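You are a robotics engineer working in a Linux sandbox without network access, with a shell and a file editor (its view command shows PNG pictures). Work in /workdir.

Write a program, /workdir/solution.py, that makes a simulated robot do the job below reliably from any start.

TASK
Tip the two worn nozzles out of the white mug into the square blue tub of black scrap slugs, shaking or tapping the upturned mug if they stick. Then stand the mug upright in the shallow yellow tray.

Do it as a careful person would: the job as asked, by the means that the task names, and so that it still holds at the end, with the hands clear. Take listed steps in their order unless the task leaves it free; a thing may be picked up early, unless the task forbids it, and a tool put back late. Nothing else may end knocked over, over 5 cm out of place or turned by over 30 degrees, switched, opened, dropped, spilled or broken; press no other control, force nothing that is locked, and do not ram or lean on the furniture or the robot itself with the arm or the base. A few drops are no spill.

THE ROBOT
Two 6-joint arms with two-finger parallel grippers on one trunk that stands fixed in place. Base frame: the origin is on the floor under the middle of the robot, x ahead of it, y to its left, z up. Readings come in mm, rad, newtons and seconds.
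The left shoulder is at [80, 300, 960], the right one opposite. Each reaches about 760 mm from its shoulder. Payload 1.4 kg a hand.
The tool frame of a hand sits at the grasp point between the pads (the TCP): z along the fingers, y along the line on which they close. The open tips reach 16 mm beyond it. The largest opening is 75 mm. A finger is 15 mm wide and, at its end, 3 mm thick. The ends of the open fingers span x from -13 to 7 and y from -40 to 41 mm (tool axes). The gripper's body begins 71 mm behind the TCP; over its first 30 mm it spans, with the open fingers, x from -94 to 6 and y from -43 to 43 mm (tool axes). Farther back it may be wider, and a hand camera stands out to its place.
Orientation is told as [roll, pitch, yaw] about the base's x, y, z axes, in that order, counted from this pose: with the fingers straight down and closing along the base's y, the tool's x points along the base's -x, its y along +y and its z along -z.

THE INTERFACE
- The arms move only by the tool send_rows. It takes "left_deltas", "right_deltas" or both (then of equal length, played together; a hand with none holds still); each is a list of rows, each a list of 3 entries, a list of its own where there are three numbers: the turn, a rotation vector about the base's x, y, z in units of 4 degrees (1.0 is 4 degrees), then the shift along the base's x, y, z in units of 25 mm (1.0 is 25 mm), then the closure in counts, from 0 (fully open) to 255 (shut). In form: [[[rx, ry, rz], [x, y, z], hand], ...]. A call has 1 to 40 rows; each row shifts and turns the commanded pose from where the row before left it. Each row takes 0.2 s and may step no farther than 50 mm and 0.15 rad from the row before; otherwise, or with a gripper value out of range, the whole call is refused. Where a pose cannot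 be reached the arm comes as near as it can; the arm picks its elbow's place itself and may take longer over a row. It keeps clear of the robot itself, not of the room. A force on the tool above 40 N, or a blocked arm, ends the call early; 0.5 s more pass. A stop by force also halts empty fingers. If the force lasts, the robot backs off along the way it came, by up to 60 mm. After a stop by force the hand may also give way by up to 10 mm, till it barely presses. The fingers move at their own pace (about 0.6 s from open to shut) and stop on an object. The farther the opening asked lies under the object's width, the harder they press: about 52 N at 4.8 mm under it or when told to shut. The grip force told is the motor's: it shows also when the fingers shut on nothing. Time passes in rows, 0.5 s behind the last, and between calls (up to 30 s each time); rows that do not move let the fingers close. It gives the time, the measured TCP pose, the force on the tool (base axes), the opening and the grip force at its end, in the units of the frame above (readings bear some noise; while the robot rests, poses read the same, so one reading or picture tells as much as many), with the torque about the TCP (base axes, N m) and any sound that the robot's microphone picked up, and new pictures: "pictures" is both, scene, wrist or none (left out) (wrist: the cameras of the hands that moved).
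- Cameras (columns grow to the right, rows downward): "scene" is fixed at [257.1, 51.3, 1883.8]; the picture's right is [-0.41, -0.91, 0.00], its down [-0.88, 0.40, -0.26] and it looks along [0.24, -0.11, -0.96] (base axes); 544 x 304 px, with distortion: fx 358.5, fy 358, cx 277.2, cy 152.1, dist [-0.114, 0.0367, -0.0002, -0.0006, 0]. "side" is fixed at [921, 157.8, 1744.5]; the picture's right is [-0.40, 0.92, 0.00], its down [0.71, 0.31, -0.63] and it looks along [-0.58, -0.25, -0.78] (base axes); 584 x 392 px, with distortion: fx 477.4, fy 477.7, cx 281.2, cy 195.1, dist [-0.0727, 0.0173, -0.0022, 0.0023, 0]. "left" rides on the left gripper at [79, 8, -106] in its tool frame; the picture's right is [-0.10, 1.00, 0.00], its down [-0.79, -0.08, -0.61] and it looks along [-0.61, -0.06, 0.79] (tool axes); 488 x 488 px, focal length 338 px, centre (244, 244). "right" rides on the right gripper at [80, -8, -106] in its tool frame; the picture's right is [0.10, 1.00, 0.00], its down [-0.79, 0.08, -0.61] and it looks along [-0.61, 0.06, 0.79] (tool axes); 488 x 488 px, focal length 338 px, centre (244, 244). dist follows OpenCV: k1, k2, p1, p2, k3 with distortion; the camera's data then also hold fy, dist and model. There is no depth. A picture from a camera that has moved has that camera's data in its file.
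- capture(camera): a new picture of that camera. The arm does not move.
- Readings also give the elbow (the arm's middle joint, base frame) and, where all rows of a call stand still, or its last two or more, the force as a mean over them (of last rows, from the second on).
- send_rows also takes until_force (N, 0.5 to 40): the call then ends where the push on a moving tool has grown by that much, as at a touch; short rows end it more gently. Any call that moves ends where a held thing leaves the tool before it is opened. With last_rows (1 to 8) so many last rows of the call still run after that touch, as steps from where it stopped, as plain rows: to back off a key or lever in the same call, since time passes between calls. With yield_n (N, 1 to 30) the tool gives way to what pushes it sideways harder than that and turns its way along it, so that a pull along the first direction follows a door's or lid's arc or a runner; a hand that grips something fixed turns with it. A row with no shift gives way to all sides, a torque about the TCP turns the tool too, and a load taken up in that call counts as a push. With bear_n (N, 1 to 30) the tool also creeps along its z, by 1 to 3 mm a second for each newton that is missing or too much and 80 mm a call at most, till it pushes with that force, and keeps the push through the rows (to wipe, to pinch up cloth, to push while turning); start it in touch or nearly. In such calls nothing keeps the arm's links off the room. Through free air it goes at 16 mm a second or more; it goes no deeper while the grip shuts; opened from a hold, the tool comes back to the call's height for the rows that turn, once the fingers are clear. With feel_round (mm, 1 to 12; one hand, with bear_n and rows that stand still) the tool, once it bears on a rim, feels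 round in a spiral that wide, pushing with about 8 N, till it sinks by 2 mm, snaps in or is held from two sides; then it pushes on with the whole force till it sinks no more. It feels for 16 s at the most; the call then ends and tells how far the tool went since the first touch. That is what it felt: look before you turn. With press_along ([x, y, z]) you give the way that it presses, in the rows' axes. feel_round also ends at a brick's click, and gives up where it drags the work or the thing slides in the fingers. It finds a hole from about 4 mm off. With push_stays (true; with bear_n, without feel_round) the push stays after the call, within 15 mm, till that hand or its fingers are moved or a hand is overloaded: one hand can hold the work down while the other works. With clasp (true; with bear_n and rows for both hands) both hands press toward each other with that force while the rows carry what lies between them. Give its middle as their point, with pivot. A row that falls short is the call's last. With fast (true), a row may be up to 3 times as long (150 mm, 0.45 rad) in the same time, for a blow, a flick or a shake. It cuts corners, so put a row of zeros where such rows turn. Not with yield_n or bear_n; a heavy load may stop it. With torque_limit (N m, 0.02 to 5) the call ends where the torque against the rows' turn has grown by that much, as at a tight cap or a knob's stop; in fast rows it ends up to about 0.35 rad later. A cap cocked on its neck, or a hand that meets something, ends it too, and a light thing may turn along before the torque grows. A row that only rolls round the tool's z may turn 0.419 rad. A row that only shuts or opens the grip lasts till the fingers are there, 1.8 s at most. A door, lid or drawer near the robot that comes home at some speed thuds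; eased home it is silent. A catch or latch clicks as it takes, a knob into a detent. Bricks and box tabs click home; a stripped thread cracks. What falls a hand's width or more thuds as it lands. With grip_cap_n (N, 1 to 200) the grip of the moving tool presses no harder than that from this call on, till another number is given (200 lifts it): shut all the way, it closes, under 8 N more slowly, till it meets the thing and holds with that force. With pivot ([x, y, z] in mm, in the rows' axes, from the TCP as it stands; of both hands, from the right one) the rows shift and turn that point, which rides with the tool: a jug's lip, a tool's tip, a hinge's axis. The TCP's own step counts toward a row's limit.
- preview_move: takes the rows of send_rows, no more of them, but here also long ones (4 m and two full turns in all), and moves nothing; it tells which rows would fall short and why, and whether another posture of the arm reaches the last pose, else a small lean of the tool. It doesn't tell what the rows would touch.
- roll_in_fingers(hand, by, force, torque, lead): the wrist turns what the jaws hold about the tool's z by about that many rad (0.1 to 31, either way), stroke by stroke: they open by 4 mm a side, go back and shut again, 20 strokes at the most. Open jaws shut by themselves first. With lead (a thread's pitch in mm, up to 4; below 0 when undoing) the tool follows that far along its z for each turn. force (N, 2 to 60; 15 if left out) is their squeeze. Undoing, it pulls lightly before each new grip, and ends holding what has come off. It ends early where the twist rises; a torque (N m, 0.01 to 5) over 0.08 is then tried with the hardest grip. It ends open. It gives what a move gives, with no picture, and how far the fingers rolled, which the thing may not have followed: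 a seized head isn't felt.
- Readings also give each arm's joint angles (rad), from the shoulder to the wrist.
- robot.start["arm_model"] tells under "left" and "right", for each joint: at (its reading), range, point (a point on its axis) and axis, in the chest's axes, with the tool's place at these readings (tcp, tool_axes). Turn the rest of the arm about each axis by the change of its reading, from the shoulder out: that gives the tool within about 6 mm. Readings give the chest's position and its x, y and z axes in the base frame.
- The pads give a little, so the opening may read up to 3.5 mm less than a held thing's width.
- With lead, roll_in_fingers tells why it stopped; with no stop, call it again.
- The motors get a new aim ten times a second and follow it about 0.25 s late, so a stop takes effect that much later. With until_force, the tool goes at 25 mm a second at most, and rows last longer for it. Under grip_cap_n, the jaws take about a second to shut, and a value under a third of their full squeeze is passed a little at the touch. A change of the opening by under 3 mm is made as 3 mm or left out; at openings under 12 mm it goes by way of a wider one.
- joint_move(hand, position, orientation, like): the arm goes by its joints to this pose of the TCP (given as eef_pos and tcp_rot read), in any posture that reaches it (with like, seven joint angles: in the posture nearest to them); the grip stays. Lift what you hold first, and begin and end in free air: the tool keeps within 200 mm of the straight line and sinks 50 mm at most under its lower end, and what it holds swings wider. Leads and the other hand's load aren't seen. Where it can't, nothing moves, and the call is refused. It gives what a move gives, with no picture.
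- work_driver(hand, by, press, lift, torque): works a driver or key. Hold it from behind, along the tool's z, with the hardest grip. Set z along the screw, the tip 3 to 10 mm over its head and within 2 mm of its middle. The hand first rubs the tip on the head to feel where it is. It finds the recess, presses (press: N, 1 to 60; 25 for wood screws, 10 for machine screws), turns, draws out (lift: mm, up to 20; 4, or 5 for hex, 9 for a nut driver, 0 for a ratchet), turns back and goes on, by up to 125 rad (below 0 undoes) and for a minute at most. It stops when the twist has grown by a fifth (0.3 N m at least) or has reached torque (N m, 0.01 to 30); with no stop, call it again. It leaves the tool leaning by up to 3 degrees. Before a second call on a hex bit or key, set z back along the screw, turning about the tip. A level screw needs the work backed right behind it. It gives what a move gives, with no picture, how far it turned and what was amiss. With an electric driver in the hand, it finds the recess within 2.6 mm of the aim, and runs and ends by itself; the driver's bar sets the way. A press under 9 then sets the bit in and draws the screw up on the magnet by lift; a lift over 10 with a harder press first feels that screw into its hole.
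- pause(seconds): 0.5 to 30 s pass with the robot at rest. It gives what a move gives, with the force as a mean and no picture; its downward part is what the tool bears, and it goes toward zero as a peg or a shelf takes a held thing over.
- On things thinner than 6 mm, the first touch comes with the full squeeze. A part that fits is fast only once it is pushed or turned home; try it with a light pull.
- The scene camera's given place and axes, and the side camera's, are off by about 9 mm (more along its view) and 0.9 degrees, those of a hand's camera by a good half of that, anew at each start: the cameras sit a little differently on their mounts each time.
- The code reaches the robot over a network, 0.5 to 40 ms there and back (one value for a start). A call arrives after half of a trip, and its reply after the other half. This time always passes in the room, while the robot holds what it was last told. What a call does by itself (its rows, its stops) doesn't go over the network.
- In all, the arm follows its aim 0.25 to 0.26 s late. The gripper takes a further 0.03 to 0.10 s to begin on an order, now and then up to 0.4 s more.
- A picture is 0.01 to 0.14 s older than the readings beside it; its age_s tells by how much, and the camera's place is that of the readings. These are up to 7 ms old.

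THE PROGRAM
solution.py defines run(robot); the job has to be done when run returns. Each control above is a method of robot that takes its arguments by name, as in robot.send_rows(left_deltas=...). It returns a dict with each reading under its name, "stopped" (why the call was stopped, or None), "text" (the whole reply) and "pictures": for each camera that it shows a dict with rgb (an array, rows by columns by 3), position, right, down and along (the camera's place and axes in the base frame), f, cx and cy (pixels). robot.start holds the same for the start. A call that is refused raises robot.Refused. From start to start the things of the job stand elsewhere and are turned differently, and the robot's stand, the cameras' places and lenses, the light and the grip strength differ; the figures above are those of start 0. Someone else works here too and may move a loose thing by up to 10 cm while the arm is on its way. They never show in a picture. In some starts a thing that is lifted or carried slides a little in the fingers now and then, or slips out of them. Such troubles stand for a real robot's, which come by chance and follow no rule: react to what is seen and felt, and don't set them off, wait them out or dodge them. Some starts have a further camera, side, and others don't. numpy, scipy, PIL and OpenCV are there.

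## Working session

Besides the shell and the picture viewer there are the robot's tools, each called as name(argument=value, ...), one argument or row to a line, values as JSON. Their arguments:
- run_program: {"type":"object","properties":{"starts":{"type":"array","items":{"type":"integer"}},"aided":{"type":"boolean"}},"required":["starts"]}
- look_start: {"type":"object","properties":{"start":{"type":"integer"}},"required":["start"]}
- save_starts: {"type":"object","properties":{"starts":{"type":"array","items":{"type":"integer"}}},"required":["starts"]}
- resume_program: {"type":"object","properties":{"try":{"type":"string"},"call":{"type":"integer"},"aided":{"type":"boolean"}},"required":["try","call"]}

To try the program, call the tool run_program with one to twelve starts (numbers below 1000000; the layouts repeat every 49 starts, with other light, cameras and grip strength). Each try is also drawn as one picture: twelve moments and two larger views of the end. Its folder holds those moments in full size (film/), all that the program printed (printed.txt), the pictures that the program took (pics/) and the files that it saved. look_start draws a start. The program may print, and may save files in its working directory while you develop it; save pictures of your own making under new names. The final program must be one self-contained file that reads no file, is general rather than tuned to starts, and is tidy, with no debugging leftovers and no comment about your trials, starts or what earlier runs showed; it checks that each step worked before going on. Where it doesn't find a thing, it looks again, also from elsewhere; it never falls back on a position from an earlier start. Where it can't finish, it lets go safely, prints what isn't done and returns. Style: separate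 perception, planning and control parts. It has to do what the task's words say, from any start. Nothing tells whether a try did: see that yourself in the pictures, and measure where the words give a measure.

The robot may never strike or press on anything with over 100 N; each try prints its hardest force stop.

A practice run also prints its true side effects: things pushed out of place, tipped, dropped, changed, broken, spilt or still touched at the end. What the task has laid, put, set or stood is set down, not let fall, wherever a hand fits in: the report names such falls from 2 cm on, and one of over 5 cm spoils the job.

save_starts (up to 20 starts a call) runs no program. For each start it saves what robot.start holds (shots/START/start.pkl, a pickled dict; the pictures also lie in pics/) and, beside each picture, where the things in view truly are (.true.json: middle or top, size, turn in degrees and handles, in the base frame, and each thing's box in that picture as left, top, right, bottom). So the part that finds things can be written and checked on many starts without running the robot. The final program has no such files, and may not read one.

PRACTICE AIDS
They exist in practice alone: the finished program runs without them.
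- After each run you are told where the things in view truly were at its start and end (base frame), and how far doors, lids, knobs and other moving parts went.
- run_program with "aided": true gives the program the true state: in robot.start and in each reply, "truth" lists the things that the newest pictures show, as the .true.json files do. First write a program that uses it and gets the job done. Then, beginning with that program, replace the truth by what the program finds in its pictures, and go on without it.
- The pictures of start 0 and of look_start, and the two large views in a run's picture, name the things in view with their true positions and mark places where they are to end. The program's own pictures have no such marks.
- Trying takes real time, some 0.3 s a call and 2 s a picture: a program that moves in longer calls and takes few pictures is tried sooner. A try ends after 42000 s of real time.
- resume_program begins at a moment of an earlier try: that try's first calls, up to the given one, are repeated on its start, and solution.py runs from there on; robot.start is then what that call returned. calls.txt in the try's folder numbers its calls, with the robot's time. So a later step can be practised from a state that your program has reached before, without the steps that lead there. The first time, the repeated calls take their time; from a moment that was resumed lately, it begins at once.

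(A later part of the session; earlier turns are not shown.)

```bash
cd /workdir/runs; for d in 020*; do echo $d; cat $d/dbg.txt; done
```

```text
020_start0
h p30 69,70: at 67,71 g13.9 t0 | L1 36/14 36/14 36/14 36/14 | z10 53:14 32:14 26:14 17:14 11:14 6:14
h p15 70,62: at 68,64 g13.6 t0 | L1 2/1 2/0 3/0 2/0 | z26 52:0 32:1 25:20
h p30 63,58: at 62,58 g12.8 t0 | L0 2/0 4/4 5/6 9/9 | z20 52:9 32:9 26:9 17:22
h p45 68,72: at 67,72 g13.9 t1 | L1 24/14 24/14 24/14 24/14 | z10 52:14 32:14 26:14 16:14 16:14 5:14
h p30 65,77: at 64,77 g13.9 t0 | L1 0/1 1/1 1/1 1/1 | z22 52:1 31:19
h p30 77,59: at 77,58 g13.9 t1 | LOST
h p20 66,66: at 66,66 g13.3 t1 | L11 3/16 5/18 5/19 6/19 | z14 52:19 32:20 26:20 16:20 15:20 6:20
h p30 69,70: at 67,72 g13.9 t0 | L1 2/1 2/1 2/1 2/1 | z26 52:1 31:1 27:2 15:22
h p30 66,64: at 65,65 g13.3 t1 | L5 13/20 17/23 17/24 16/24 | z16 52:24 32:24 27:24 16:24 11:24 6:24
h p20 70,70: at 70,69 g13.9 t0 | L1 2/1 1/1 3/4 3/4 | z26 53:4 32:10 26:21
w p55 8,0: at 1,87 g6.1 t1 | L1 3/4 3/4 3/4 4/6 | z24 52:6 31:6 26:6 16:6 12:5 8:5
w p60 24,0: at 0,67 g7.2 t5 | L4 3/5 3/5 3/5 4/5 | z32 52:5 31:5 26:5 16:5 11:5 6:5
020_start10
h p30 69,70: at 68,70 g13.9 t0 | L0 1/0 1/0 0/0 1/0 | z24 60:0 30:2 24:3 19:5 12:17
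h p15 70,62: at 69,62 g13.9 t0 | L1 0/1 1/1 1/1 1/1 | z30 60:1 30:2 24:2 18:10
h p30 63,58: at 63,59 g12.9 t1 | L3 1/3 1/3 0/3 3/6 | z22 60:6 31:6 24:6 18:23
h p45 68,72: at 68,72 g13.9 t0 | L1 0/1 0/1 0/1 1/1 | z20 60:1 31:2 24:2 18:4 12:17
h p30 65,77: at 64,78 g13.9 t0 | L1 1/1 1/1 3/3 3/3 | z20 60:3 30:3 24:3 18:22
h p30 77,59: at 78,59 g13.9 t2 | L2 2/3 3/3 3/3 3/3 | z24 60:3 31:3 24:3 19:5 12:17
h p20 66,66: at 65,65 g13.3 t0 | L0 1/0 2/0 2/0 1/0 | z28 60:0 31:21
h p30 69,70: at 68,70 g13.9 t0 | L1 0/1 1/1 1/1 1/1 | z24 60:1 31:1 24:2 18:7 12:16
h p30 66,64: at 67,64 g13.6 t0 | LOST
h p20 70,70: at 68,72 g13.9 t0 | L0 1/0 1/0 1/0 4/4 | z22 60:4 30:4 24:5 18:10 12:17
w p55 8,0: at 1,88 g6.1 t1 | L7 1/8 1/8 4/6 4/6 | z4 60:6 32:6 25:6 18:6 12:6 6:6
w p60 24,0: at -2,68 g7.5 t1 | L1 1/1 1/1 1/2 2/1 | z20 60:1 31:1 24:1 18:1 12:1 6:1
020_start3
h p30 69,70: at 68,71 g13.8 t0 | LOST
```

```bash
cd /workdir/dev && ls -la && cat mk.sh && wc -l p_*.py
```

```text
total 260
drwxr-xr-x 2 agent agent  4096 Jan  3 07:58 .
drwxr-xr-x 9 agent agent  4096 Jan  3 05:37 ..
-rw-r--r-- 1 agent agent   725 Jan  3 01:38 a.py
-rw-r--r-- 1 agent agent   710 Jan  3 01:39 b.py
-rw-r--r-- 1 agent agent   195 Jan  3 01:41 c.py
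-rw-r--r-- 1 agent agent   616 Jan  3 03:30 cam.py
-rw-r--r-- 1 agent agent   801 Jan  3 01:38 common.py
-rw-r--r-- 1 agent agent   355 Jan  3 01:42 d.py
-rw-r--r-- 1 agent agent  1551 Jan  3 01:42 e.py
-rw-r--r-- 1 agent agent  2459 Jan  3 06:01 e1.py
-rw-r--r-- 1 agent agent  2401 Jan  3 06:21 e2.py
-rw-r--r-- 1 agent agent  2633 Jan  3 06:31 e3.py
-rw-r--r-- 1 agent agent  2463 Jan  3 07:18 e4.py
-rw-r--r-- 1 agent agent  2474 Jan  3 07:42 e5.py
-rw-r--r-- 1 agent agent  3009 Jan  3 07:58 e6.py
-rwxr-xr-x 1 agent agent   155 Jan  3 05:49 ex.sh
-rw-r--r-- 1 agent agent  2098 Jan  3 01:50 f.py
-rw-r--r-- 1 agent agent  1888 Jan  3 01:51 g.py
-rwxr-xr-x 1 agent agent   390 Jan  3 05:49 g.sh
-rw-r--r-- 1 agent agent  2200 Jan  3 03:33 h.py
-rw-r--r-- 1 agent agent  1552 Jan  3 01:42 kin.py
-rw-r--r-- 1 agent agent  3379 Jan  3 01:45 lib0.py
-rw-r--r-- 1 agent agent   455 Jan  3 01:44 m.py
-rwxr-xr-x 1 agent agent   333 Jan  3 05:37 mk.sh
-rw-r--r-- 1 agent agent  5831 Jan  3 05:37 p_ctrl.py
-rw-r--r-- 1 agent agent  1902 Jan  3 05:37 p_head.py
-rw-r--r-- 1 agent agent  6072 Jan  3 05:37 p_job.py
-rw-r--r-- 1 agent agent  3535 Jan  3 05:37 p_log.py
-rw-r--r-- 1 agent agent 18584 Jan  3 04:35 p_perc.py
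-rw-r--r-- 1 agent agent 11924 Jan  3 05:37 p_plan.py
-rw-r--r-- 1 agent agent    92 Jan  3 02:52 quiet.py
-rw-r--r-- 1 agent agent   517 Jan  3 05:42 s.py
-rw-r--r-- 1 agent agent   762 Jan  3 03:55 t1.py
-rw-r--r-- 1 agent agent   926 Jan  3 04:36 t10.py
-rw-r--r-- 1 agent agent   681 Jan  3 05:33 t11.py
-rw-r--r-- 1 agent agent  1020 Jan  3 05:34 t12.py
-rw-r--r-- 1 agent agent   599 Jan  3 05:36 t13.py
-rw-r--r-- 1 agent agent  1095 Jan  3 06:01 t14.py
-rw-r--r-- 1 agent agent   738 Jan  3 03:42 t2.py
-rw-r--r-- 1 agent agent  1330 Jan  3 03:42 t3.py
-rw-r--r-- 1 agent agent  1314 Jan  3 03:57 t4.py
-rw-r--r-- 1 agent agent  1084 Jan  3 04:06 t5.py
-rw-r--r-- 1 agent agent   662 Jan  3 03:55 t6.py
-rw-r--r-- 1 agent agent   894 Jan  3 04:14 t7.py
-rw-r--r-- 1 agent agent  1958 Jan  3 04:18 t8.py
-rw-r--r-- 1 agent agent   413 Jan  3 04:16 t9.py
-rw-r--r-- 1 agent agent   718 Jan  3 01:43 x1.py
-rw-r--r-- 1 agent agent  1427 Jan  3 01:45 x2.py
-rw-r--r-- 1 agent agent  6862 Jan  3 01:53 y1.py
-rw-r--r-- 1 agent agent  6273 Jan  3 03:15 y2.py
-rw-r--r-- 1 agent agent  5734 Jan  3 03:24 y3.py
-rw-r--r-- 1 agent agent  6816 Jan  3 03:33 y4.py
#!/bin/bash
# mk.sh [log [noside]]
cd /workdir/dev
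cat p_head.py p_perc.py p_plan.py p_ctrl.py p_job.py > /workdir/solution.py
if [ "$1" = log ]; then cat p_log.py >> /workdir/solution.py; if [ -n "$2" ]; then echo "NOSIDE = True"; else echo "NOSIDE = False"; fi >> /workdir/solution.py; fi
python -m py_compile /workdir/solution.py
  122 p_ctrl.py
   73 p_head.py
  153 p_job.py
   52 p_log.py
  352 p_perc.py
  246 p_plan.py
  998 total
```

```bash
cd /workdir/dev && cat p_head.py p_perc.py
```

```text
"""Tip two nozzles out of a mug into a scrap tub, then stand the mug in a tray.

Perception fits the outlines of the three things to the pictures.  Planning finds a
pinch on the mug's wall, a pouring path and a place in the tray.  Control plays these
on the soft arms.  The job at the end ties them together and checks every step.
Lengths are in mm and angles in rad, in the base frame unless said otherwise.
"""
from dataclasses import dataclass

import cv2
import numpy as np
from scipy.ndimage import maximum_filter
from scipy.optimize import least_squares
from scipy.spatial.transform import Rotation

UP = np.array([0.0, 0.0, 1.0])
FINGERS_DOWN = np.diag([-1.0, 1.0, -1.0])


class Trouble(Exception):
    """A step did not work."""


# ---------------------------------------------------------------- geometry

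def unit(v):
    return v / np.maximum(np.linalg.norm(v, axis=-1, keepdims=True), 1e-9)


def turn(rotvec):
    return cv2.Rodrigues(np.asarray(rotvec, float))[0]


def rotvec_of(matrix):
    return Rotation.from_matrix(matrix).as_rotvec()


def heading(yaw):
    return np.array([np.cos(yaw), np.sin(yaw), 0.0])


@dataclass
class Pose:
    p: np.ndarray
    R: np.ndarray

    @staticmethod
    def level(p, yaw=0.0):
        return Pose(np.array(p, float), turn(yaw * UP))

    @property
    def yaw(self):
        return np.arctan2(self.R[1, 0], self.R[0, 0])

    @property
    def tilt(self):
        return np.arccos(np.clip(self.R[2, 2], -1, 1))

    def __matmul__(self, other):
        return Pose(self.p + self.R @ other.p, self.R @ other.R)

    def inverse(self):
        return Pose(-self.R.T @ self.p, self.R.T)

    def shifted(self, shift):
        return Pose(self.p + shift, self.R)

    def place(self, points):
        return self.p + np.asarray(points, float) @ self.R.T

    def local(self, points):
        return (np.asarray(points, float) - self.p) @ self.R


# ---------------------------------------------------------------- perception

WORKSPACE_CENTRE = np.array([480.0, 0.0, 850.0])
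WORKSPACE_HALF = np.array([330.0, 600.0, 250.0])
BLOOM = 0.45  # pixels by which a bright or strongly coloured patch spreads over its edge
SURE, LIKELY = 0.62, 0.4  # merit of a fit that proves a thing anywhere, and one that is expected near by


class View:
    """One picture with its camera model and the channels that the shapes are found in."""

    def __init__(self, name, picture):
        self.name = name
        self.fixed = name not in ("left", "right")
        axes = np.array([picture["right"], picture["down"], picture["along"]], float).T
        self.pose = Pose(np.array(picture["position"], float), Rotation.from_matrix(axes).as_matrix())
        self.focal = np.array([picture["f"], picture.get("fy", picture["f"])], float)
        self.centre = np.array([picture["cx"], picture["cy"]], float) - 0.5
        self.dist = np.array(picture.get("dist", np.zeros(5)), float)
        self.rgb = self._balanced(picture["rgb"].astype(np.float32))
        red, green, blue = cv2.split(cv2.GaussianBlur(self.rgb, (0, 0), 0.7))
        self.channel = {"white": (red + green + blue) / 3,
                        "blue": np.maximum(blue - (red + green) / 2, 0),
                        "yellow": np.maximum(np.minimum(red, green) - blue, 0)}
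        self.purity = {colour: image / (self.channel["white"] + 8) for colour, image in self.channel.items()}

    @staticmethod
    def _balanced(rgb):
        """Take out the colour cast, judged from the bright, nearly grey pixels."""
        high, low = rgb.max(2), rgb.min(2)
        pale = (high - low < 0.3 * high) & (high > 0.45 * np.percentile(high, 99)) & (high < 250)
        if pale.sum() < 500:
            return rgb
        cast = np.median(rgb[pale] / rgb[pale].mean(1, keepdims=True), axis=0)
        return rgb / cast.astype(np.float32)

    def project(self, points):
        """Pixels of points; those that the lens cannot see land far outside."""
        local = self.pose.local(points)
        depth = np.maximum(local[..., 2], 1.0)
        x, y = local[..., 0] / depth, local[..., 1] / depth
        r2 = x * x + y * y
        k1, k2, p1, p2, k3 = self.dist
        gain = np.where(r2 < 2.0, 1 + r2 * (k1 + r2 * (k2 + r2 * k3)), 5.0)
        lens = np.stack([x * gain + 2 * p1 * x * y + p2 * (r2 + 2 * x * x),
                         y * gain + p1 * (r2 + 2 * y * y) + 2 * p2 * x * y], -1)
        return np.clip(lens * self.focal + self.centre, -1e4, 1e4)

    def rays(self, pixels):
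        plain = cv2.undistortPoints(((pixels - self.centre) / self.focal)[:, None], np.eye(3), self.dist)
        return unit(np.c_[plain[:, 0], np.ones(len(pixels))]) @ self.pose.R.T

    def mm_per_pixel(self, points):
        return np.maximum(self.pose.local(points)[..., 2], 20.0) / self.focal[0]

    def sample(self, image, points):
        """Values of a channel at a grid of points; nan where the picture ends."""
        pixels = self.project(points).astype(np.float32)
        return cv2.remap(image, pixels, None, cv2.INTER_LINEAR,
                         borderMode=cv2.BORDER_CONSTANT, borderValue=np.nan)

    def contrast(self, colour, on, off, step):
        """By what factor (as a logarithm) a colour, blurred over `step` pixels, is stronger at `on` than at `off`."""
        image = np.log(cv2.GaussianBlur(self.channel[colour], (0, 0), 0.4 * step) + 8)
        return np.nan_to_num(self.sample(image, on) - self.sample(image, off))


class Vessel:
    """An open vessel, known by its rim, which runs round a rectangle with round corners."""

    def __init__(self, name, colour, half, corner, wall, height, symmetry):
        self.name, self.colour, self.half = name, colour, np.array(half)
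        self.wall, self.height, self.symmetry = wall, height, symmetry
        angle = (np.arange(4)[:, None] + np.linspace(0, 1, 12)).ravel() * np.pi / 2
        away = np.c_[np.cos(angle), np.sin(angle), np.zeros(48)]
        side = np.repeat([[1, 1], [-1, 1], [-1, -1], [1, -1]], 12, axis=0)
        rim = np.c_[side * (self.half - corner), np.full(48, height)] + corner * away
        run = np.cumsum(np.linalg.norm(rim - np.roll(rim, 1, axis=0), axis=1) + 1e-6)
        at = np.arange(56) * run[-1] / 56
        self.rim, self.away = (np.transpose([np.interp(at, run, c, period=run[-1]) for c in v.T])
                               for v in (rim, away))

    def outline(self, pose, eye):
        """Points on the rim's outer edge, and normals that lead off it across the line of sight."""
        points, away = pose.place(self.rim), self.away @ pose.R.T
        normals = unit(np.cross(np.cross(pose.R[:, 2], away), points - eye))
        return points, normals * np.where((normals * away).sum(1) < 0, -1, 1)[:, None]

    def edges(self, view, lines):
        """How steeply the rim's colour falls along each line; 1 is the least that counts."""
        profile = view.sample(view.channel[self.colour], lines)
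        return np.nan_to_num((profile[:, :-4] - profile[:, 4:]) / (2.5 + 0.04 * profile[:, :-4]))


class Bin(Vessel):
    """A box of one strong colour, with a flange round its rim."""
    flange_depth = 4.0

    def outline(self, pose, eye):
        points, normals = super().outline(pose, eye)
        return points - self.flange_depth * np.outer(normals @ pose.R[:, 2] < 0, pose.R[:, 2]), normals

    def coloured(self, view, points):
        return view.sample(view.purity[self.colour], points) > 0.25

    def edges(self, view, lines):
        return super().edges(view, lines) * self.coloured(view, lines[:, :-4])

    def evidence(self, view, points, normals, step):
        """Up to 1: how much each of some outlines looks like this rim, blurred over `step` pixels."""
        gap = normals * (0.8 + 0.6 * step) * view.mm_per_pixel(points)[..., None]
        drop = view.contrast(self.colour, points - 0.7 * gap, points + gap, step)
        return (self.coloured(view, points - 0.7 * gap) * np.tanh(drop / 0.4)).mean(1)


class Mug(Vessel):
    """A mug, whose rim is a bright ring round its darker inside.  Its x points to the handle."""
    handle = np.array([[48, 0, 17], [57, 0, 22], [65, 0, 31], [70, 0, 42], [72, 0, 54],
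                       [72, 0, 66], [67, 0, 76], [61, 0, 81], [55, 0, 83], [47, 0, 81]], float)

    def outline(self, pose, eye):
        points, normals = super().outline(pose, eye)
        return np.r_[points, points - self.wall * self.away @ pose.R.T], np.r_[normals, -normals]

    def evidence(self, view, points, normals, step):
        middle = (points + np.roll(points, points.shape[1] // 2, axis=1)) / 2
        gap = normals * (1.2 + 0.6 * step) * view.mm_per_pixel(points)[..., None]
        outer, inner = np.split(view.contrast(self.colour, middle, points + gap, step), 2, axis=1)
        return (np.tanh(inner / 0.12) + np.tanh(np.minimum(inner, outer) / 0.08)).mean(1) / 2


class Fingers:
    """The two dark fingertips as their own hand's camera sees them, in the tool's frame."""
    height = 0.0
    corners = np.array([[6.5, 11.1, -20], [6.5, 6.8, -9], [6.5, 2.4, 16], [6.5, 0, 16], [-5, 0, 16], [-26, 0, -12]])

    def __init__(self, gap):
        at = np.concatenate([k + (np.arange(n) + 0.5) / n for k, n in enumerate((6, 12, 2, 5, 14))])
        side = np.transpose([np.interp(at, range(len(self.corners)), c) for c in self.corners.T])
        side, along = side + [0, gap / 2, 0], np.diff(self.corners, axis=0)[at.astype(int)]
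        self.points = np.r_[side, side * [1, -1, 1]]
        self.along = np.r_[along, along * [-1, 1, -1]]

    def outline(self, pose, eye):
        points = pose.place(self.points)
        return points, unit(np.cross(points - eye, self.along @ pose.R.T))

    def edges(self, view, lines):
        profile = view.sample(view.channel["white"], lines)
        return np.nan_to_num((profile[:, 4:] - profile[:, :-4]) / (2.5 + 0.15 * profile[:, :-4]))

    def evidence(self, view, points, normals, step):
        gap = normals * (1 + step) * view.mm_per_pixel(points)[..., None]
        return np.tanh(view.contrast("white", points + gap, points - gap, step) / 0.3).mean(1)


TUB = Bin("tub", "blue", (78.8, 78.8), 10.5, 6.8, 70.0, np.pi / 2)
TRAY = Bin("tray", "yellow", (88.3, 68.3), 10.5, 6.3, 30.0, np.pi)
MUG = Mug("mug", "white", (39.0, 39.0), 39.0, 4.0, 95.0, 0.0)


@dataclass
class Sighting:
    """A fitted pose and how well the picture backs it."""
    pose: Pose
    support: float  # share of the outline that lies on edges
    merit: float    # the same, averaged with how much the outline looks like the shape
    doubt: float    # mm by which the edges leave the place open


def match_edges(view, shape, pose, span):
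    """For each outline point: how far out (mm) the picture's edge lies, and whether there is one."""
    points, normals = shape.outline(pose, view.pose.p)
    scale = view.mm_per_pixel(points)
    steps = np.arange(-span - 1.5, span + 1.6, 0.5)
    strength = shape.edges(view, points[:, None] + normals[:, None] * (scale[:, None] * steps)[..., None])
    before, here, after = strength[:, :-2], strength[:, 1:-1], strength[:, 2:]
    steps = steps[3:-3]
    merit = np.where((here >= before) & (here >= after) & (here > 1), np.sqrt(np.abs(here)), 0)
    best = np.argmax(merit / (1 + (steps / span) ** 2), axis=1)
    row = np.arange(len(points))
    a, b, c = before[row, best], here[row, best], after[row, best]
    offset = steps[best] + 0.25 * (c - a) / np.maximum(2 * b - a - c, 1e-6) - BLOOM
    return points, normals, offset * scale, merit[row, best] > 0


def fit_outline(view, shape, pose, slack, spans):
    """Move a shape onto the picture's edges.  `slack` is how far its shift and turn may err."""
    slack, moved = np.array(slack, float), np.zeros(6)
    for span in spans:
        points, normals, offset, found = match_edges(view, shape, pose, span)
        scale, pivot = view.mm_per_pixel(points), points.mean(0)
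        design = np.c_[normals, np.cross(points - pivot, normals)] * slack / scale[:, None]
        wanted = np.where(found, offset / scale, 0)
        change = np.zeros(6)
        for width in np.geomspace(span, max(0.6, span / 5), 5):
            weight = found / (1 + ((wanted - design @ change) / width) ** 2) ** 2
            stiffness = design.T @ (design * weight[:, None]) + np.eye(6)
            change = np.linalg.solve(stiffness, design.T @ (weight * wanted) - moved)
        moved += change
        shift, rotation = (change * slack)[:3], turn((change * slack)[3:])
        pose = Pose(pivot + shift + rotation @ (pose.p - pivot), rotation @ pose.R)
    support = np.mean(found & (np.abs(wanted - design @ change) < 1.2))
    spread = np.sqrt(np.diag(np.linalg.inv(stiffness))) * slack
    points, normals = shape.outline(pose, view.pose.p)
    evidence = shape.evidence(view, points[None], normals, 1.5)[0]
    return Sighting(pose, support, (support + evidence) / 2, np.linalg.norm(spread[:3]))


def candidates(view, shape, poses, plane, reach, step):
    """The likeliest of some poses, shifted within a plane over a grid of `step` pixels."""
    pitch = step * view.mm_per_pixel(poses[0].place(shape.height * UP))
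    axis = np.arange(-reach, reach + pitch, pitch)
    shifts = np.stack(np.meshgrid(axis, axis), -1).reshape(-1, 2) @ plane
    scores = []
    for pose in poses:
        points, normals = (v[::2] for v in shape.outline(pose, view.pose.p))
        parts = np.array_split(shifts, 1 + len(shifts) // 8000)
        scores.append(np.concatenate([shape.evidence(view, points + s[:, None], normals, step) for s in parts]))
    best, which = np.max(scores, axis=0), np.argmax(scores, axis=0)
    peaks = np.flatnonzero(best == maximum_filter(best.reshape(len(axis), -1), 5).ravel())
    return [(best[k], poses[which[k]].shifted(shifts[k])) for k in peaks]


def best_fit(view, shape, found, step, slack):
    """Fit the few best candidates and keep the one that the picture backs most."""
    spans = [max(2, round(share * step)) for share in (2, 1.5, 1, 0.7, 0.5, 0)]
    fits = [fit_outline(view, shape, pose, slack, spans) for _, pose in sorted(found, key=lambda c: -c[0])[:5]]
    return max(fits, key=lambda sighting: sighting.merit)


def grid_step(view, shape, centre):
    return max(1.0, shape.half[0] / 15 / view.mm_per_pixel(centre + shape.height * UP))


def search(view, shape, centre, reach, rise=0.0):
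    """The best fit of an upright vessel within `reach` of `centre`, whose level may be off by `rise`."""
    step, sight = grid_step(view, shape, centre), centre - view.pose.p
    layers = int(np.ceil(10 * rise / max(-sight[2], 100)))
    found = []
    for layer in range(-layers, layers + 1):
        middle = centre + sight * layer / max(layers, 1) * rise / max(-sight[2], 100)
        poses = [Pose.level(middle, yaw) for yaw in np.arange(0, shape.symmetry + 1e-6, np.pi / 18)]
        found += candidates(view, shape, poses, np.eye(3)[:2], reach, step)
    lean = 0.015 if view.fixed else 0.08
    return best_fit(view, shape, found, step, [30, 30, max(rise, 0.3), lean, lean, 0.2])


def track(view, shape, pose, reach):
    """The best fit of a vessel that is within `reach` of a known pose."""
    step = grid_step(view, shape, pose.p)
    found = candidates(view, shape, [pose], view.pose.R.T[:2], reach, step)
    return best_fit(view, shape, found, step, [reach, reach, reach, 0.05, 0.05, 0.1])


def search_by_colour(view, shape):
    """Fits of a bin at an unknown level: each patch of its colour is put as far off as its size tells."""
    patches = cv2.findContours((view.purity[shape.colour] > 0.35).astype(np.uint8),
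                               cv2.RETR_EXTERNAL, cv2.CHAIN_APPROX_SIMPLE)[0]
    for patch in sorted(patches, key=cv2.contourArea)[-5:]:
        moments = cv2.moments(cv2.convexHull(patch))
        if moments["m00"] < 200:
            continue
        ray = view.rays(np.array([[moments["m10"], moments["m01"]]]) / moments["m00"])[0]
        trial = Pose.level(view.pose.p + 1000 * ray - shape.height / 2 * UP)
        corners = view.project(trial.place(np.r_[shape.rim, shape.rim * [0.9, 0.9, 0]]))
        area = cv2.contourArea(cv2.convexHull(corners.astype(np.float32)))
        centre = view.pose.p + 1000 * np.sqrt(area / moments["m00"]) * ray - shape.height / 2 * UP
        if ray[2] < -0.2 and np.all(np.abs(centre - WORKSPACE_CENTRE) < WORKSPACE_HALF):
            yield search(view, shape, centre, 40, rise=0.08 * (view.pose.p[2] - centre[2]))


def find_mount(view, tool, gap):
    """The hand camera's pose in the tool's frame, from where it sees the fingertips; None if it doesn't."""
    fingers = Fingers(gap)
    poses = [tool.shifted(depth * view.pose.R[:, 2]) for depth in range(-24, 25, 4)]
    found = candidates(view, fingers, poses, view.pose.R.T[:2], 16, 3)
    fit = best_fit(view, fingers, found, 3, [6, 6, 6, 0.012, 0.012, 0.012])
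    return fit.pose.inverse() @ view.pose if fit.support > 0.8 else None


def handle_scores(view, foot, yaws):
    """For each yaw, how much a bright handle stands out from a mug that stands at `foot`."""
    image = np.log(view.channel["white"] + 8)
    arc = MUG.handle[3:]
    turns = Rotation.from_rotvec(np.outer(yaws, UP)).as_matrix().transpose(0, 2, 1)
    points, along = foot.place(arc @ turns), np.gradient(arc, axis=0) @ turns @ foot.R.T
    aside = unit(np.cross(along, points - view.pose.p)) * (8 + 2 * view.mm_per_pixel(points))[..., None]
    middle = view.sample(image, points)
    stands_out = np.minimum(middle - view.sample(image, points + aside), middle - view.sample(image, points - aside))
    sight = foot.local(points[:, :, None] + unit(view.pose.p - points)[:, :, None] * np.arange(5, 130, 10)[:, None])
    hidden = ((np.hypot(sight[..., 0], sight[..., 1]) < MUG.half[0]) & (sight[..., 2] < MUG.height)).any(2)
    return np.where(hidden | np.isnan(stands_out), 0.2, np.tanh(np.maximum(stands_out, -0.03) / 0.12)).mean(1)


class Bench:
    """Where the things stand, in the frame of the first camera that shows any of them."""

    def __init__(self):
        self.level = None
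        self.poses = {}
        self.shifts = {}

    def complete(self):
        return len(self.poses) == 3

    def add(self, view):
        """Take in what a new view shows, after lining it up with what is known."""
        bins = {}
        for shape in (TUB, TRAY):
            fits = [fit for fit in search_by_colour(view, shape) if fit.support > 0.75]
            if fits:
                bins[shape] = max(fits, key=lambda fit: fit.merit)
        if bins:
            level = np.average([f.pose.p[2] for f in bins.values()], weights=[f.doubt ** -2 for f in bins.values()])
            feet = {shape: search(view, shape, on_level(view, fit.pose, shape, level), 20).pose
                    for shape, fit in bins.items()}
            self.level = level if self.level is None else self.level
            known = [self.poses[shape].p - foot.p for shape, foot in feet.items() if shape in self.poses]
            shift = np.mean(known, axis=0) if known else (self.level - level) * UP
            if view.fixed:
                self.shifts[view.name] = shift
            view.pose = view.pose.shifted(shift)
            for shape, foot in feet.items():
                self.poses.setdefault(shape, Pose.level(foot.p + shift, foot.yaw))
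        if self.level is not None:
            for shape in (TUB, TRAY, MUG):
                if shape not in self.poses:
                    self.look_for(shape, [view], np.r_[WORKSPACE_CENTRE[:2], self.level], 480, SURE)

    def lined_up(self, views):
        """Those views of fixed cameras whose error is known, with that error taken out."""
        views = [view for view in views if view.name in self.shifts]
        for view in views:
            view.pose = view.pose.shifted(self.shifts[view.name])
        return views

    def look_for(self, shape, views, centre, reach, least):
        """Note where the first view that shows a thing well enough has it; False if none does."""
        for view in views:
            fit = search(view, shape, centre, reach)
            if fit.merit > least and fit.doubt < 4:
                self.poses[shape] = Pose.level(np.r_[fit.pose.p[:2], centre[2]], fit.pose.yaw)
                return True
        return False


def on_level(view, pose, shape, level):
    """Where a vessel would stand on `level` for its rim to show at the same place in the view."""
    sight = pose.place(shape.height * UP) - view.pose.p
    return pose.p + sight * (level - pose.p[2]) / sight[2]
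```

```bash
cd /workdir/dev && cat p_plan.py
```

```text
# ---------------------------------------------------------------- planning

MUG_WEIGHT = 3.4      # N, roughly; the arm's readings correct the rest
TRAY_FLOOR = 4.0      # thickness of the tray's bottom
HOVER = 48.0          # height over a pinch at which the fingertips are clear of the rim
MARGIN = 30.0         # room kept under the hand and the mug, for what the readings don't show
PITCHES = np.radians([40, 33, 26, 20])

# Balls (centre, radius) that cover the hand, in the tool's frame, and the mug, in its own.
HAND_BALLS = np.array([[x, y, z, 7] for x in (0, -90) for y in (-37, 37) for z in (-60, -88)]
                      + [[0, y, 10, 8] for y in (-38, 0, 38)]
                      + [[-46, 0, -115, 30], [-46, 0, -175, 30], [82, 0, -118, 24]], float)
MUG_BALLS = np.r_[np.c_[MUG.rim[::4], np.zeros(14)], np.c_[MUG.rim[::4, :2], np.zeros((14, 2))],
                  np.c_[MUG.handle[1::2], np.full(5, 8.0)]]


class Chain:
    """The kinematics of one arm; joint vectors leave out its fixed third joint."""
    MOVING = [0, 1, 3, 4, 5, 6]

    def __init__(self, start, side):
        model = start["arm_model"][side]
        chest = Pose(np.array(start["chest position"], float), np.array(start["chest axes"], float).T)
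        self.outward = 1 if side == "left" else -1
        self.zero = np.array(model["at"])[self.MOVING]
        self.points = chest.place(np.array(model["point"])[self.MOVING])
        self.axes = unit(np.array(model["axis"])[self.MOVING] @ chest.R.T)
        self.rest = chest @ Pose(np.array(model["tcp"], float),
                                 Rotation.from_matrix(np.array(model["tool_axes"]).T).as_matrix())
        self.low, self.high = np.array(model["range"])[self.MOVING].T + [[0.09], [-0.09]]
        self.low[2], self.low[4], self.high[4] = np.radians([27, 18, 162])  # off the singular postures
        self.easy = np.radians([0, 20, 90, 30, 90, 0])
        self.bend = Pose.level(np.zeros(3))  # how the hand truly lies against its readings

    def frames(self, q):
        """The tool's pose, and a point and the direction of each joint's axis."""
        link, points, axes = Pose(np.zeros(3), np.eye(3)), [], []
        for point, axis, angle in zip(self.points, self.axes, q - self.zero):
            points.append(link.p + link.R @ point)
            axes.append(link.R @ axis)
            spin = turn(axis * angle)
            link = link @ Pose(point - spin @ point, spin)
        return link @ self.rest @ self.bend, np.array(points), np.array(axes)

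    def tool(self, q):
        return self.frames(q)[0]

    def azimuth(self, point):
        way = point - self.points[0]
        return np.arctan2(way[1], way[0])

    def solve(self, residual, q):
        """The joints near q, within their range, that make the residual least."""
        start = np.clip(q, self.low + 1e-4, self.high - 1e-4)
        return least_squares(residual, start, bounds=(self.low, self.high), ftol=1e-4, xtol=1e-5, max_nfev=60).x

    def nearest(self, pose, q, lever=200.0):
        """The joints that bring the tool nearest to a pose, and how far off it stays."""
        def error(joints):
            tool = self.tool(joints)
            return np.r_[tool.p - pose.p, lever * rotvec_of(tool.R @ pose.R.T)]
        q = self.solve(error, q)
        return q, np.linalg.norm(error(q))

    def reaches(self, *poses):
        return all(self.nearest(pose, self.easy)[1] < 1 for pose in poses)

    def line(self, q, goal, lever=200.0):
        """Joints along a straight move of the tool."""
        start, path = self.tool(q), []
        shift, spin = goal.p - start.p, rotvec_of(goal.R @ start.R.T)
        count = 1 + int(max(np.linalg.norm(shift) / 25, np.linalg.norm(spin) / 0.15))
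        for share in np.arange(1, count + 1) / count:
            q, error = self.nearest(Pose(start.p + share * shift, turn(share * spin) @ start.R), q, lever)
            if error > 12:
                raise Trouble("a straight move leaves the arm's reach")
            path.append(q)
        return path


@dataclass
class Ground:
    """The bench and what stands on it, as heights for the hand and the held mug to stay above."""
    level: float
    things: dict

    def gaps(self, chain, q, held=None):
        """The free height under each ball of the hand, the wrist and the mug."""
        tool, joints, _ = chain.frames(q)
        centres = np.r_[tool.place(HAND_BALLS[:, :3]), joints[3:4]]
        radii = np.r_[HAND_BALLS[:, 3], 40]
        if held is not None:
            centres, radii = np.r_[centres, (tool @ held).place(MUG_BALLS[:, :3])], np.r_[radii, MUG_BALLS[:, 3]]
        top = np.full(len(centres), self.level)
        for shape, pose in self.things.items():
            outside = np.linalg.norm(np.maximum(np.abs(pose.local(centres)[:, :2]) - shape.half, 0), axis=1)
            top = np.maximum(top, self.level + shape.height - 1.5 * np.maximum(outside - 0.6 * radii - 20, 0))
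        return centres[:, 2] - radii - top


def route(chain, ground, start, goal, held=None):
    """Joints from start to goal, raised wherever the direct way passes too low."""
    count = 2 + int(np.abs(goal - start).max() / 0.08)
    ends = [min(MARGIN, ground.gaps(chain, q, held).min()) for q in (start, goal)]
    path = []
    for k, q in enumerate(np.linspace(start, goal, count + 1)[1:-1], 1):
        lack = min(MARGIN, ends[0] + 8 * k, ends[1] + 8 * (count - k)) - ground.gaps(chain, q, held).min()
        if lack > 0:
            q = chain.nearest(chain.tool(q).shifted(lack * UP), q, lever=60)[0]
        if ground.gaps(chain, q, held).min() < min(ends) - 12:
            raise Trouble("there is no clear way for the hand")
        path.append(q)
    return path + [goal]


def pitched(pitch, yaw):
    """The tool pointing `pitch` below a heading, with its camera underneath."""
    return turn(yaw * UP) @ turn([0, pitch - np.pi / 2, 0]) @ FINGERS_DOWN


def park_joints(chain, level, tucked=False):
    """Up and out of the cameras' way: to the side, or drawn in over the shoulder."""
    place = [170, 20 * chain.outward, 330] if tucked else [240, 150 * chain.outward, 200]
    point = np.r_[chain.points[0][:2], level] + place
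    return chain.nearest(Pose(point, pitched(0.6 if tucked else 1.1, chain.azimuth(point))), chain.easy)[0]


def look_joints(chain, ground, mount, target, distance, steepness, swing=0.0, aside=0.33):
    """Joints that show `target` to the hand's camera, `aside` radians clear of the picture's middle."""
    back = -heading(chain.azimuth(target) + swing)
    eye = target + distance * (np.cos(steepness) * back + np.sin(steepness) * UP)
    aim = np.array([0, -np.sin(aside), np.cos(aside)])

    def residual(q):
        camera = chain.tool(q) @ mount
        return np.r_[camera.p - eye, 1500 * (unit(camera.local(target)) - aim), 20 * q[5],
                     10 * np.minimum(ground.gaps(chain, q) - 1.5 * MARGIN, 0)]
    return chain.solve(residual, chain.easy)


def pinch(chain, foot, yaw, pitch):
    """The tool astride the mug's wall, on the side that stays on top while it pours."""
    depth = 22.5 * np.tan(pitch) - 7 * np.cos(pitch)
    across = (MUG.half[0] - MUG.wall / 2 - 2) * heading(yaw + chain.outward * np.pi / 2)
    return Pose(foot + across + 8 * heading(yaw) + (MUG.height - depth) * UP, pitched(pitch, yaw))


def carry_height(ground, foot):
    """How far to lift a mug from `foot` for it to pass over the tub."""
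    return ground.level + TUB.height + MARGIN - foot[2]


def plan_pinch(chain, ground, mug, pouring):
    """Yaw and pitch of the deepest pinch, clear of the handle, from which the rest of the job can be done."""
    straight = chain.azimuth(mug.p + [0, chain.outward * MUG.half[0], 0])
    for pitch in PITCHES:
        for yaw in straight + np.radians([0, 15, -15, 30, -30, 50, -50]):
            tool = pinch(chain, mug.p, yaw, pitch)
            if (np.cos(yaw + chain.outward * np.pi / 2 - mug.yaw) > np.cos(np.radians(58))
                    or not chain.reaches(tool.shifted(15 * heading(yaw)), tool.shifted(carry_height(ground, mug.p) * UP))):
                continue
            try:
                plan_stand(chain, ground, tool.inverse() @ mug, spare=15)
                if pouring:
                    plan_pour(chain, ground, tool.inverse() @ mug)
            except Trouble:
                break
            return yaw, pitch
    raise Trouble("no hold on the mug lets the arm reach both tub and tray")


def lip_of(mug):
    """The lowest point of a tilted mug's rim, and the level direction in which it pours."""
    axis = mug.R[:, 2]
    return mug.place(MUG.height * UP) + MUG.half[0] * unit(axis * axis[2] - UP), unit(axis * [1, 1, 0])


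def plan_pour(chain, ground, held):
    """Joints that tip the mug from half tilted to upturned, with its lip low over the tub."""
    tub = ground.things[TUB].p
    rim = ground.level + TUB.height

    def miss(mug):
        lip, way = lip_of(mug)
        return (lip + 25 * way - tub)[:2]

    def tipped(tilt, near, stiffness):
        """The joints for one tilt, or None if they leave the lip off the tub or anything too low."""
        def residual(q):
            mug = chain.tool(q) @ held
            return np.r_[800 * (mug.tilt - tilt), miss(mug), 0.2 * (lip_of(mug)[0][2] - rim), stiffness * (q - near),
                         4 * np.minimum(ground.gaps(chain, q, held) - MARGIN, 0)]
        q = chain.solve(residual, near)
        mug = chain.tool(q) @ held
        good = (np.linalg.norm(miss(mug)) < 15 and abs(mug.tilt - tilt) < 0.05 and lip_of(mug)[0][2] < rim + 110
                and ground.gaps(chain, q, held).min() > MARGIN - 5)
        return q if good else None

    for last in range(135, 114, -5):
        for wrist in ([-75, -35], [30, 60]):
            seed = np.radians([0, 55, 70, wrist[0], 90 + wrist[1] * chain.outward, -112 * chain.outward])
            seed[0] = -chain.azimuth(tub) + np.radians(wrist[1] / 3) * chain.outward
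            path = [tipped(np.radians(last), seed, 10)]
            for tilt in range(last - 5, 54, -5):
                if path[0] is not None:
                    path.insert(0, tipped(np.radians(tilt), path[0], 70))
            if path[0] is not None:
                return path
    raise Trouble("the arm cannot upturn the mug over the tub")


def room_in_tray(tray, mug):
    """How far the mug's body and the low part of its handle are from the tray's walls."""
    inside = TRAY.half - TRAY.wall
    body = inside - np.abs(tray.local(mug.p)[:2]) - MUG.half[0]
    handle = inside - np.abs(tray.local(mug.place(MUG.handle[1]))[:2]) - 9
    return min(body.min(), handle.min())


def plan_stand(chain, ground, held, spare=0.0):
    """The mug's pose in the tray that leaves it most room and that the arm reaches, with `spare` mm to go."""
    tray = ground.things[TRAY]
    facing = held.inverse().R[:, 2]
    straight = chain.azimuth(tray.p) - np.arctan2(facing[1], facing[0])
    options = []
    for swing in np.radians([0, 12, -12, 24, -24]):
        for x in range(-36, 37, 6):
            for y in range(-15, 16, 3):
                mug = Pose.level(tray.place([x, y, TRAY_FLOOR]), straight + swing)
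                room = room_in_tray(tray, mug)
                if room > 7:
                    options.append((min(room, 21) - 0.05 * np.hypot(x, y) - 5 * abs(swing), mug))
    limit = np.inf
    for _, mug in sorted(options, key=lambda option: -option[0]):
        distance = np.linalg.norm((mug.p - chain.points[0])[:2])
        if distance > limit:
            continue
        tool = (mug @ held.inverse()).shifted(spare * heading(chain.azimuth(mug.p)))
        q, error = chain.nearest(tool.shifted((TRAY.height + MARGIN) * UP), chain.easy)
        if error > 1:
            limit = distance - 1
        elif ground.gaps(chain, chain.nearest(tool, q)[0]).min() > 12:
            return mug
    raise Trouble("the arm cannot stand the mug in the tray")
```

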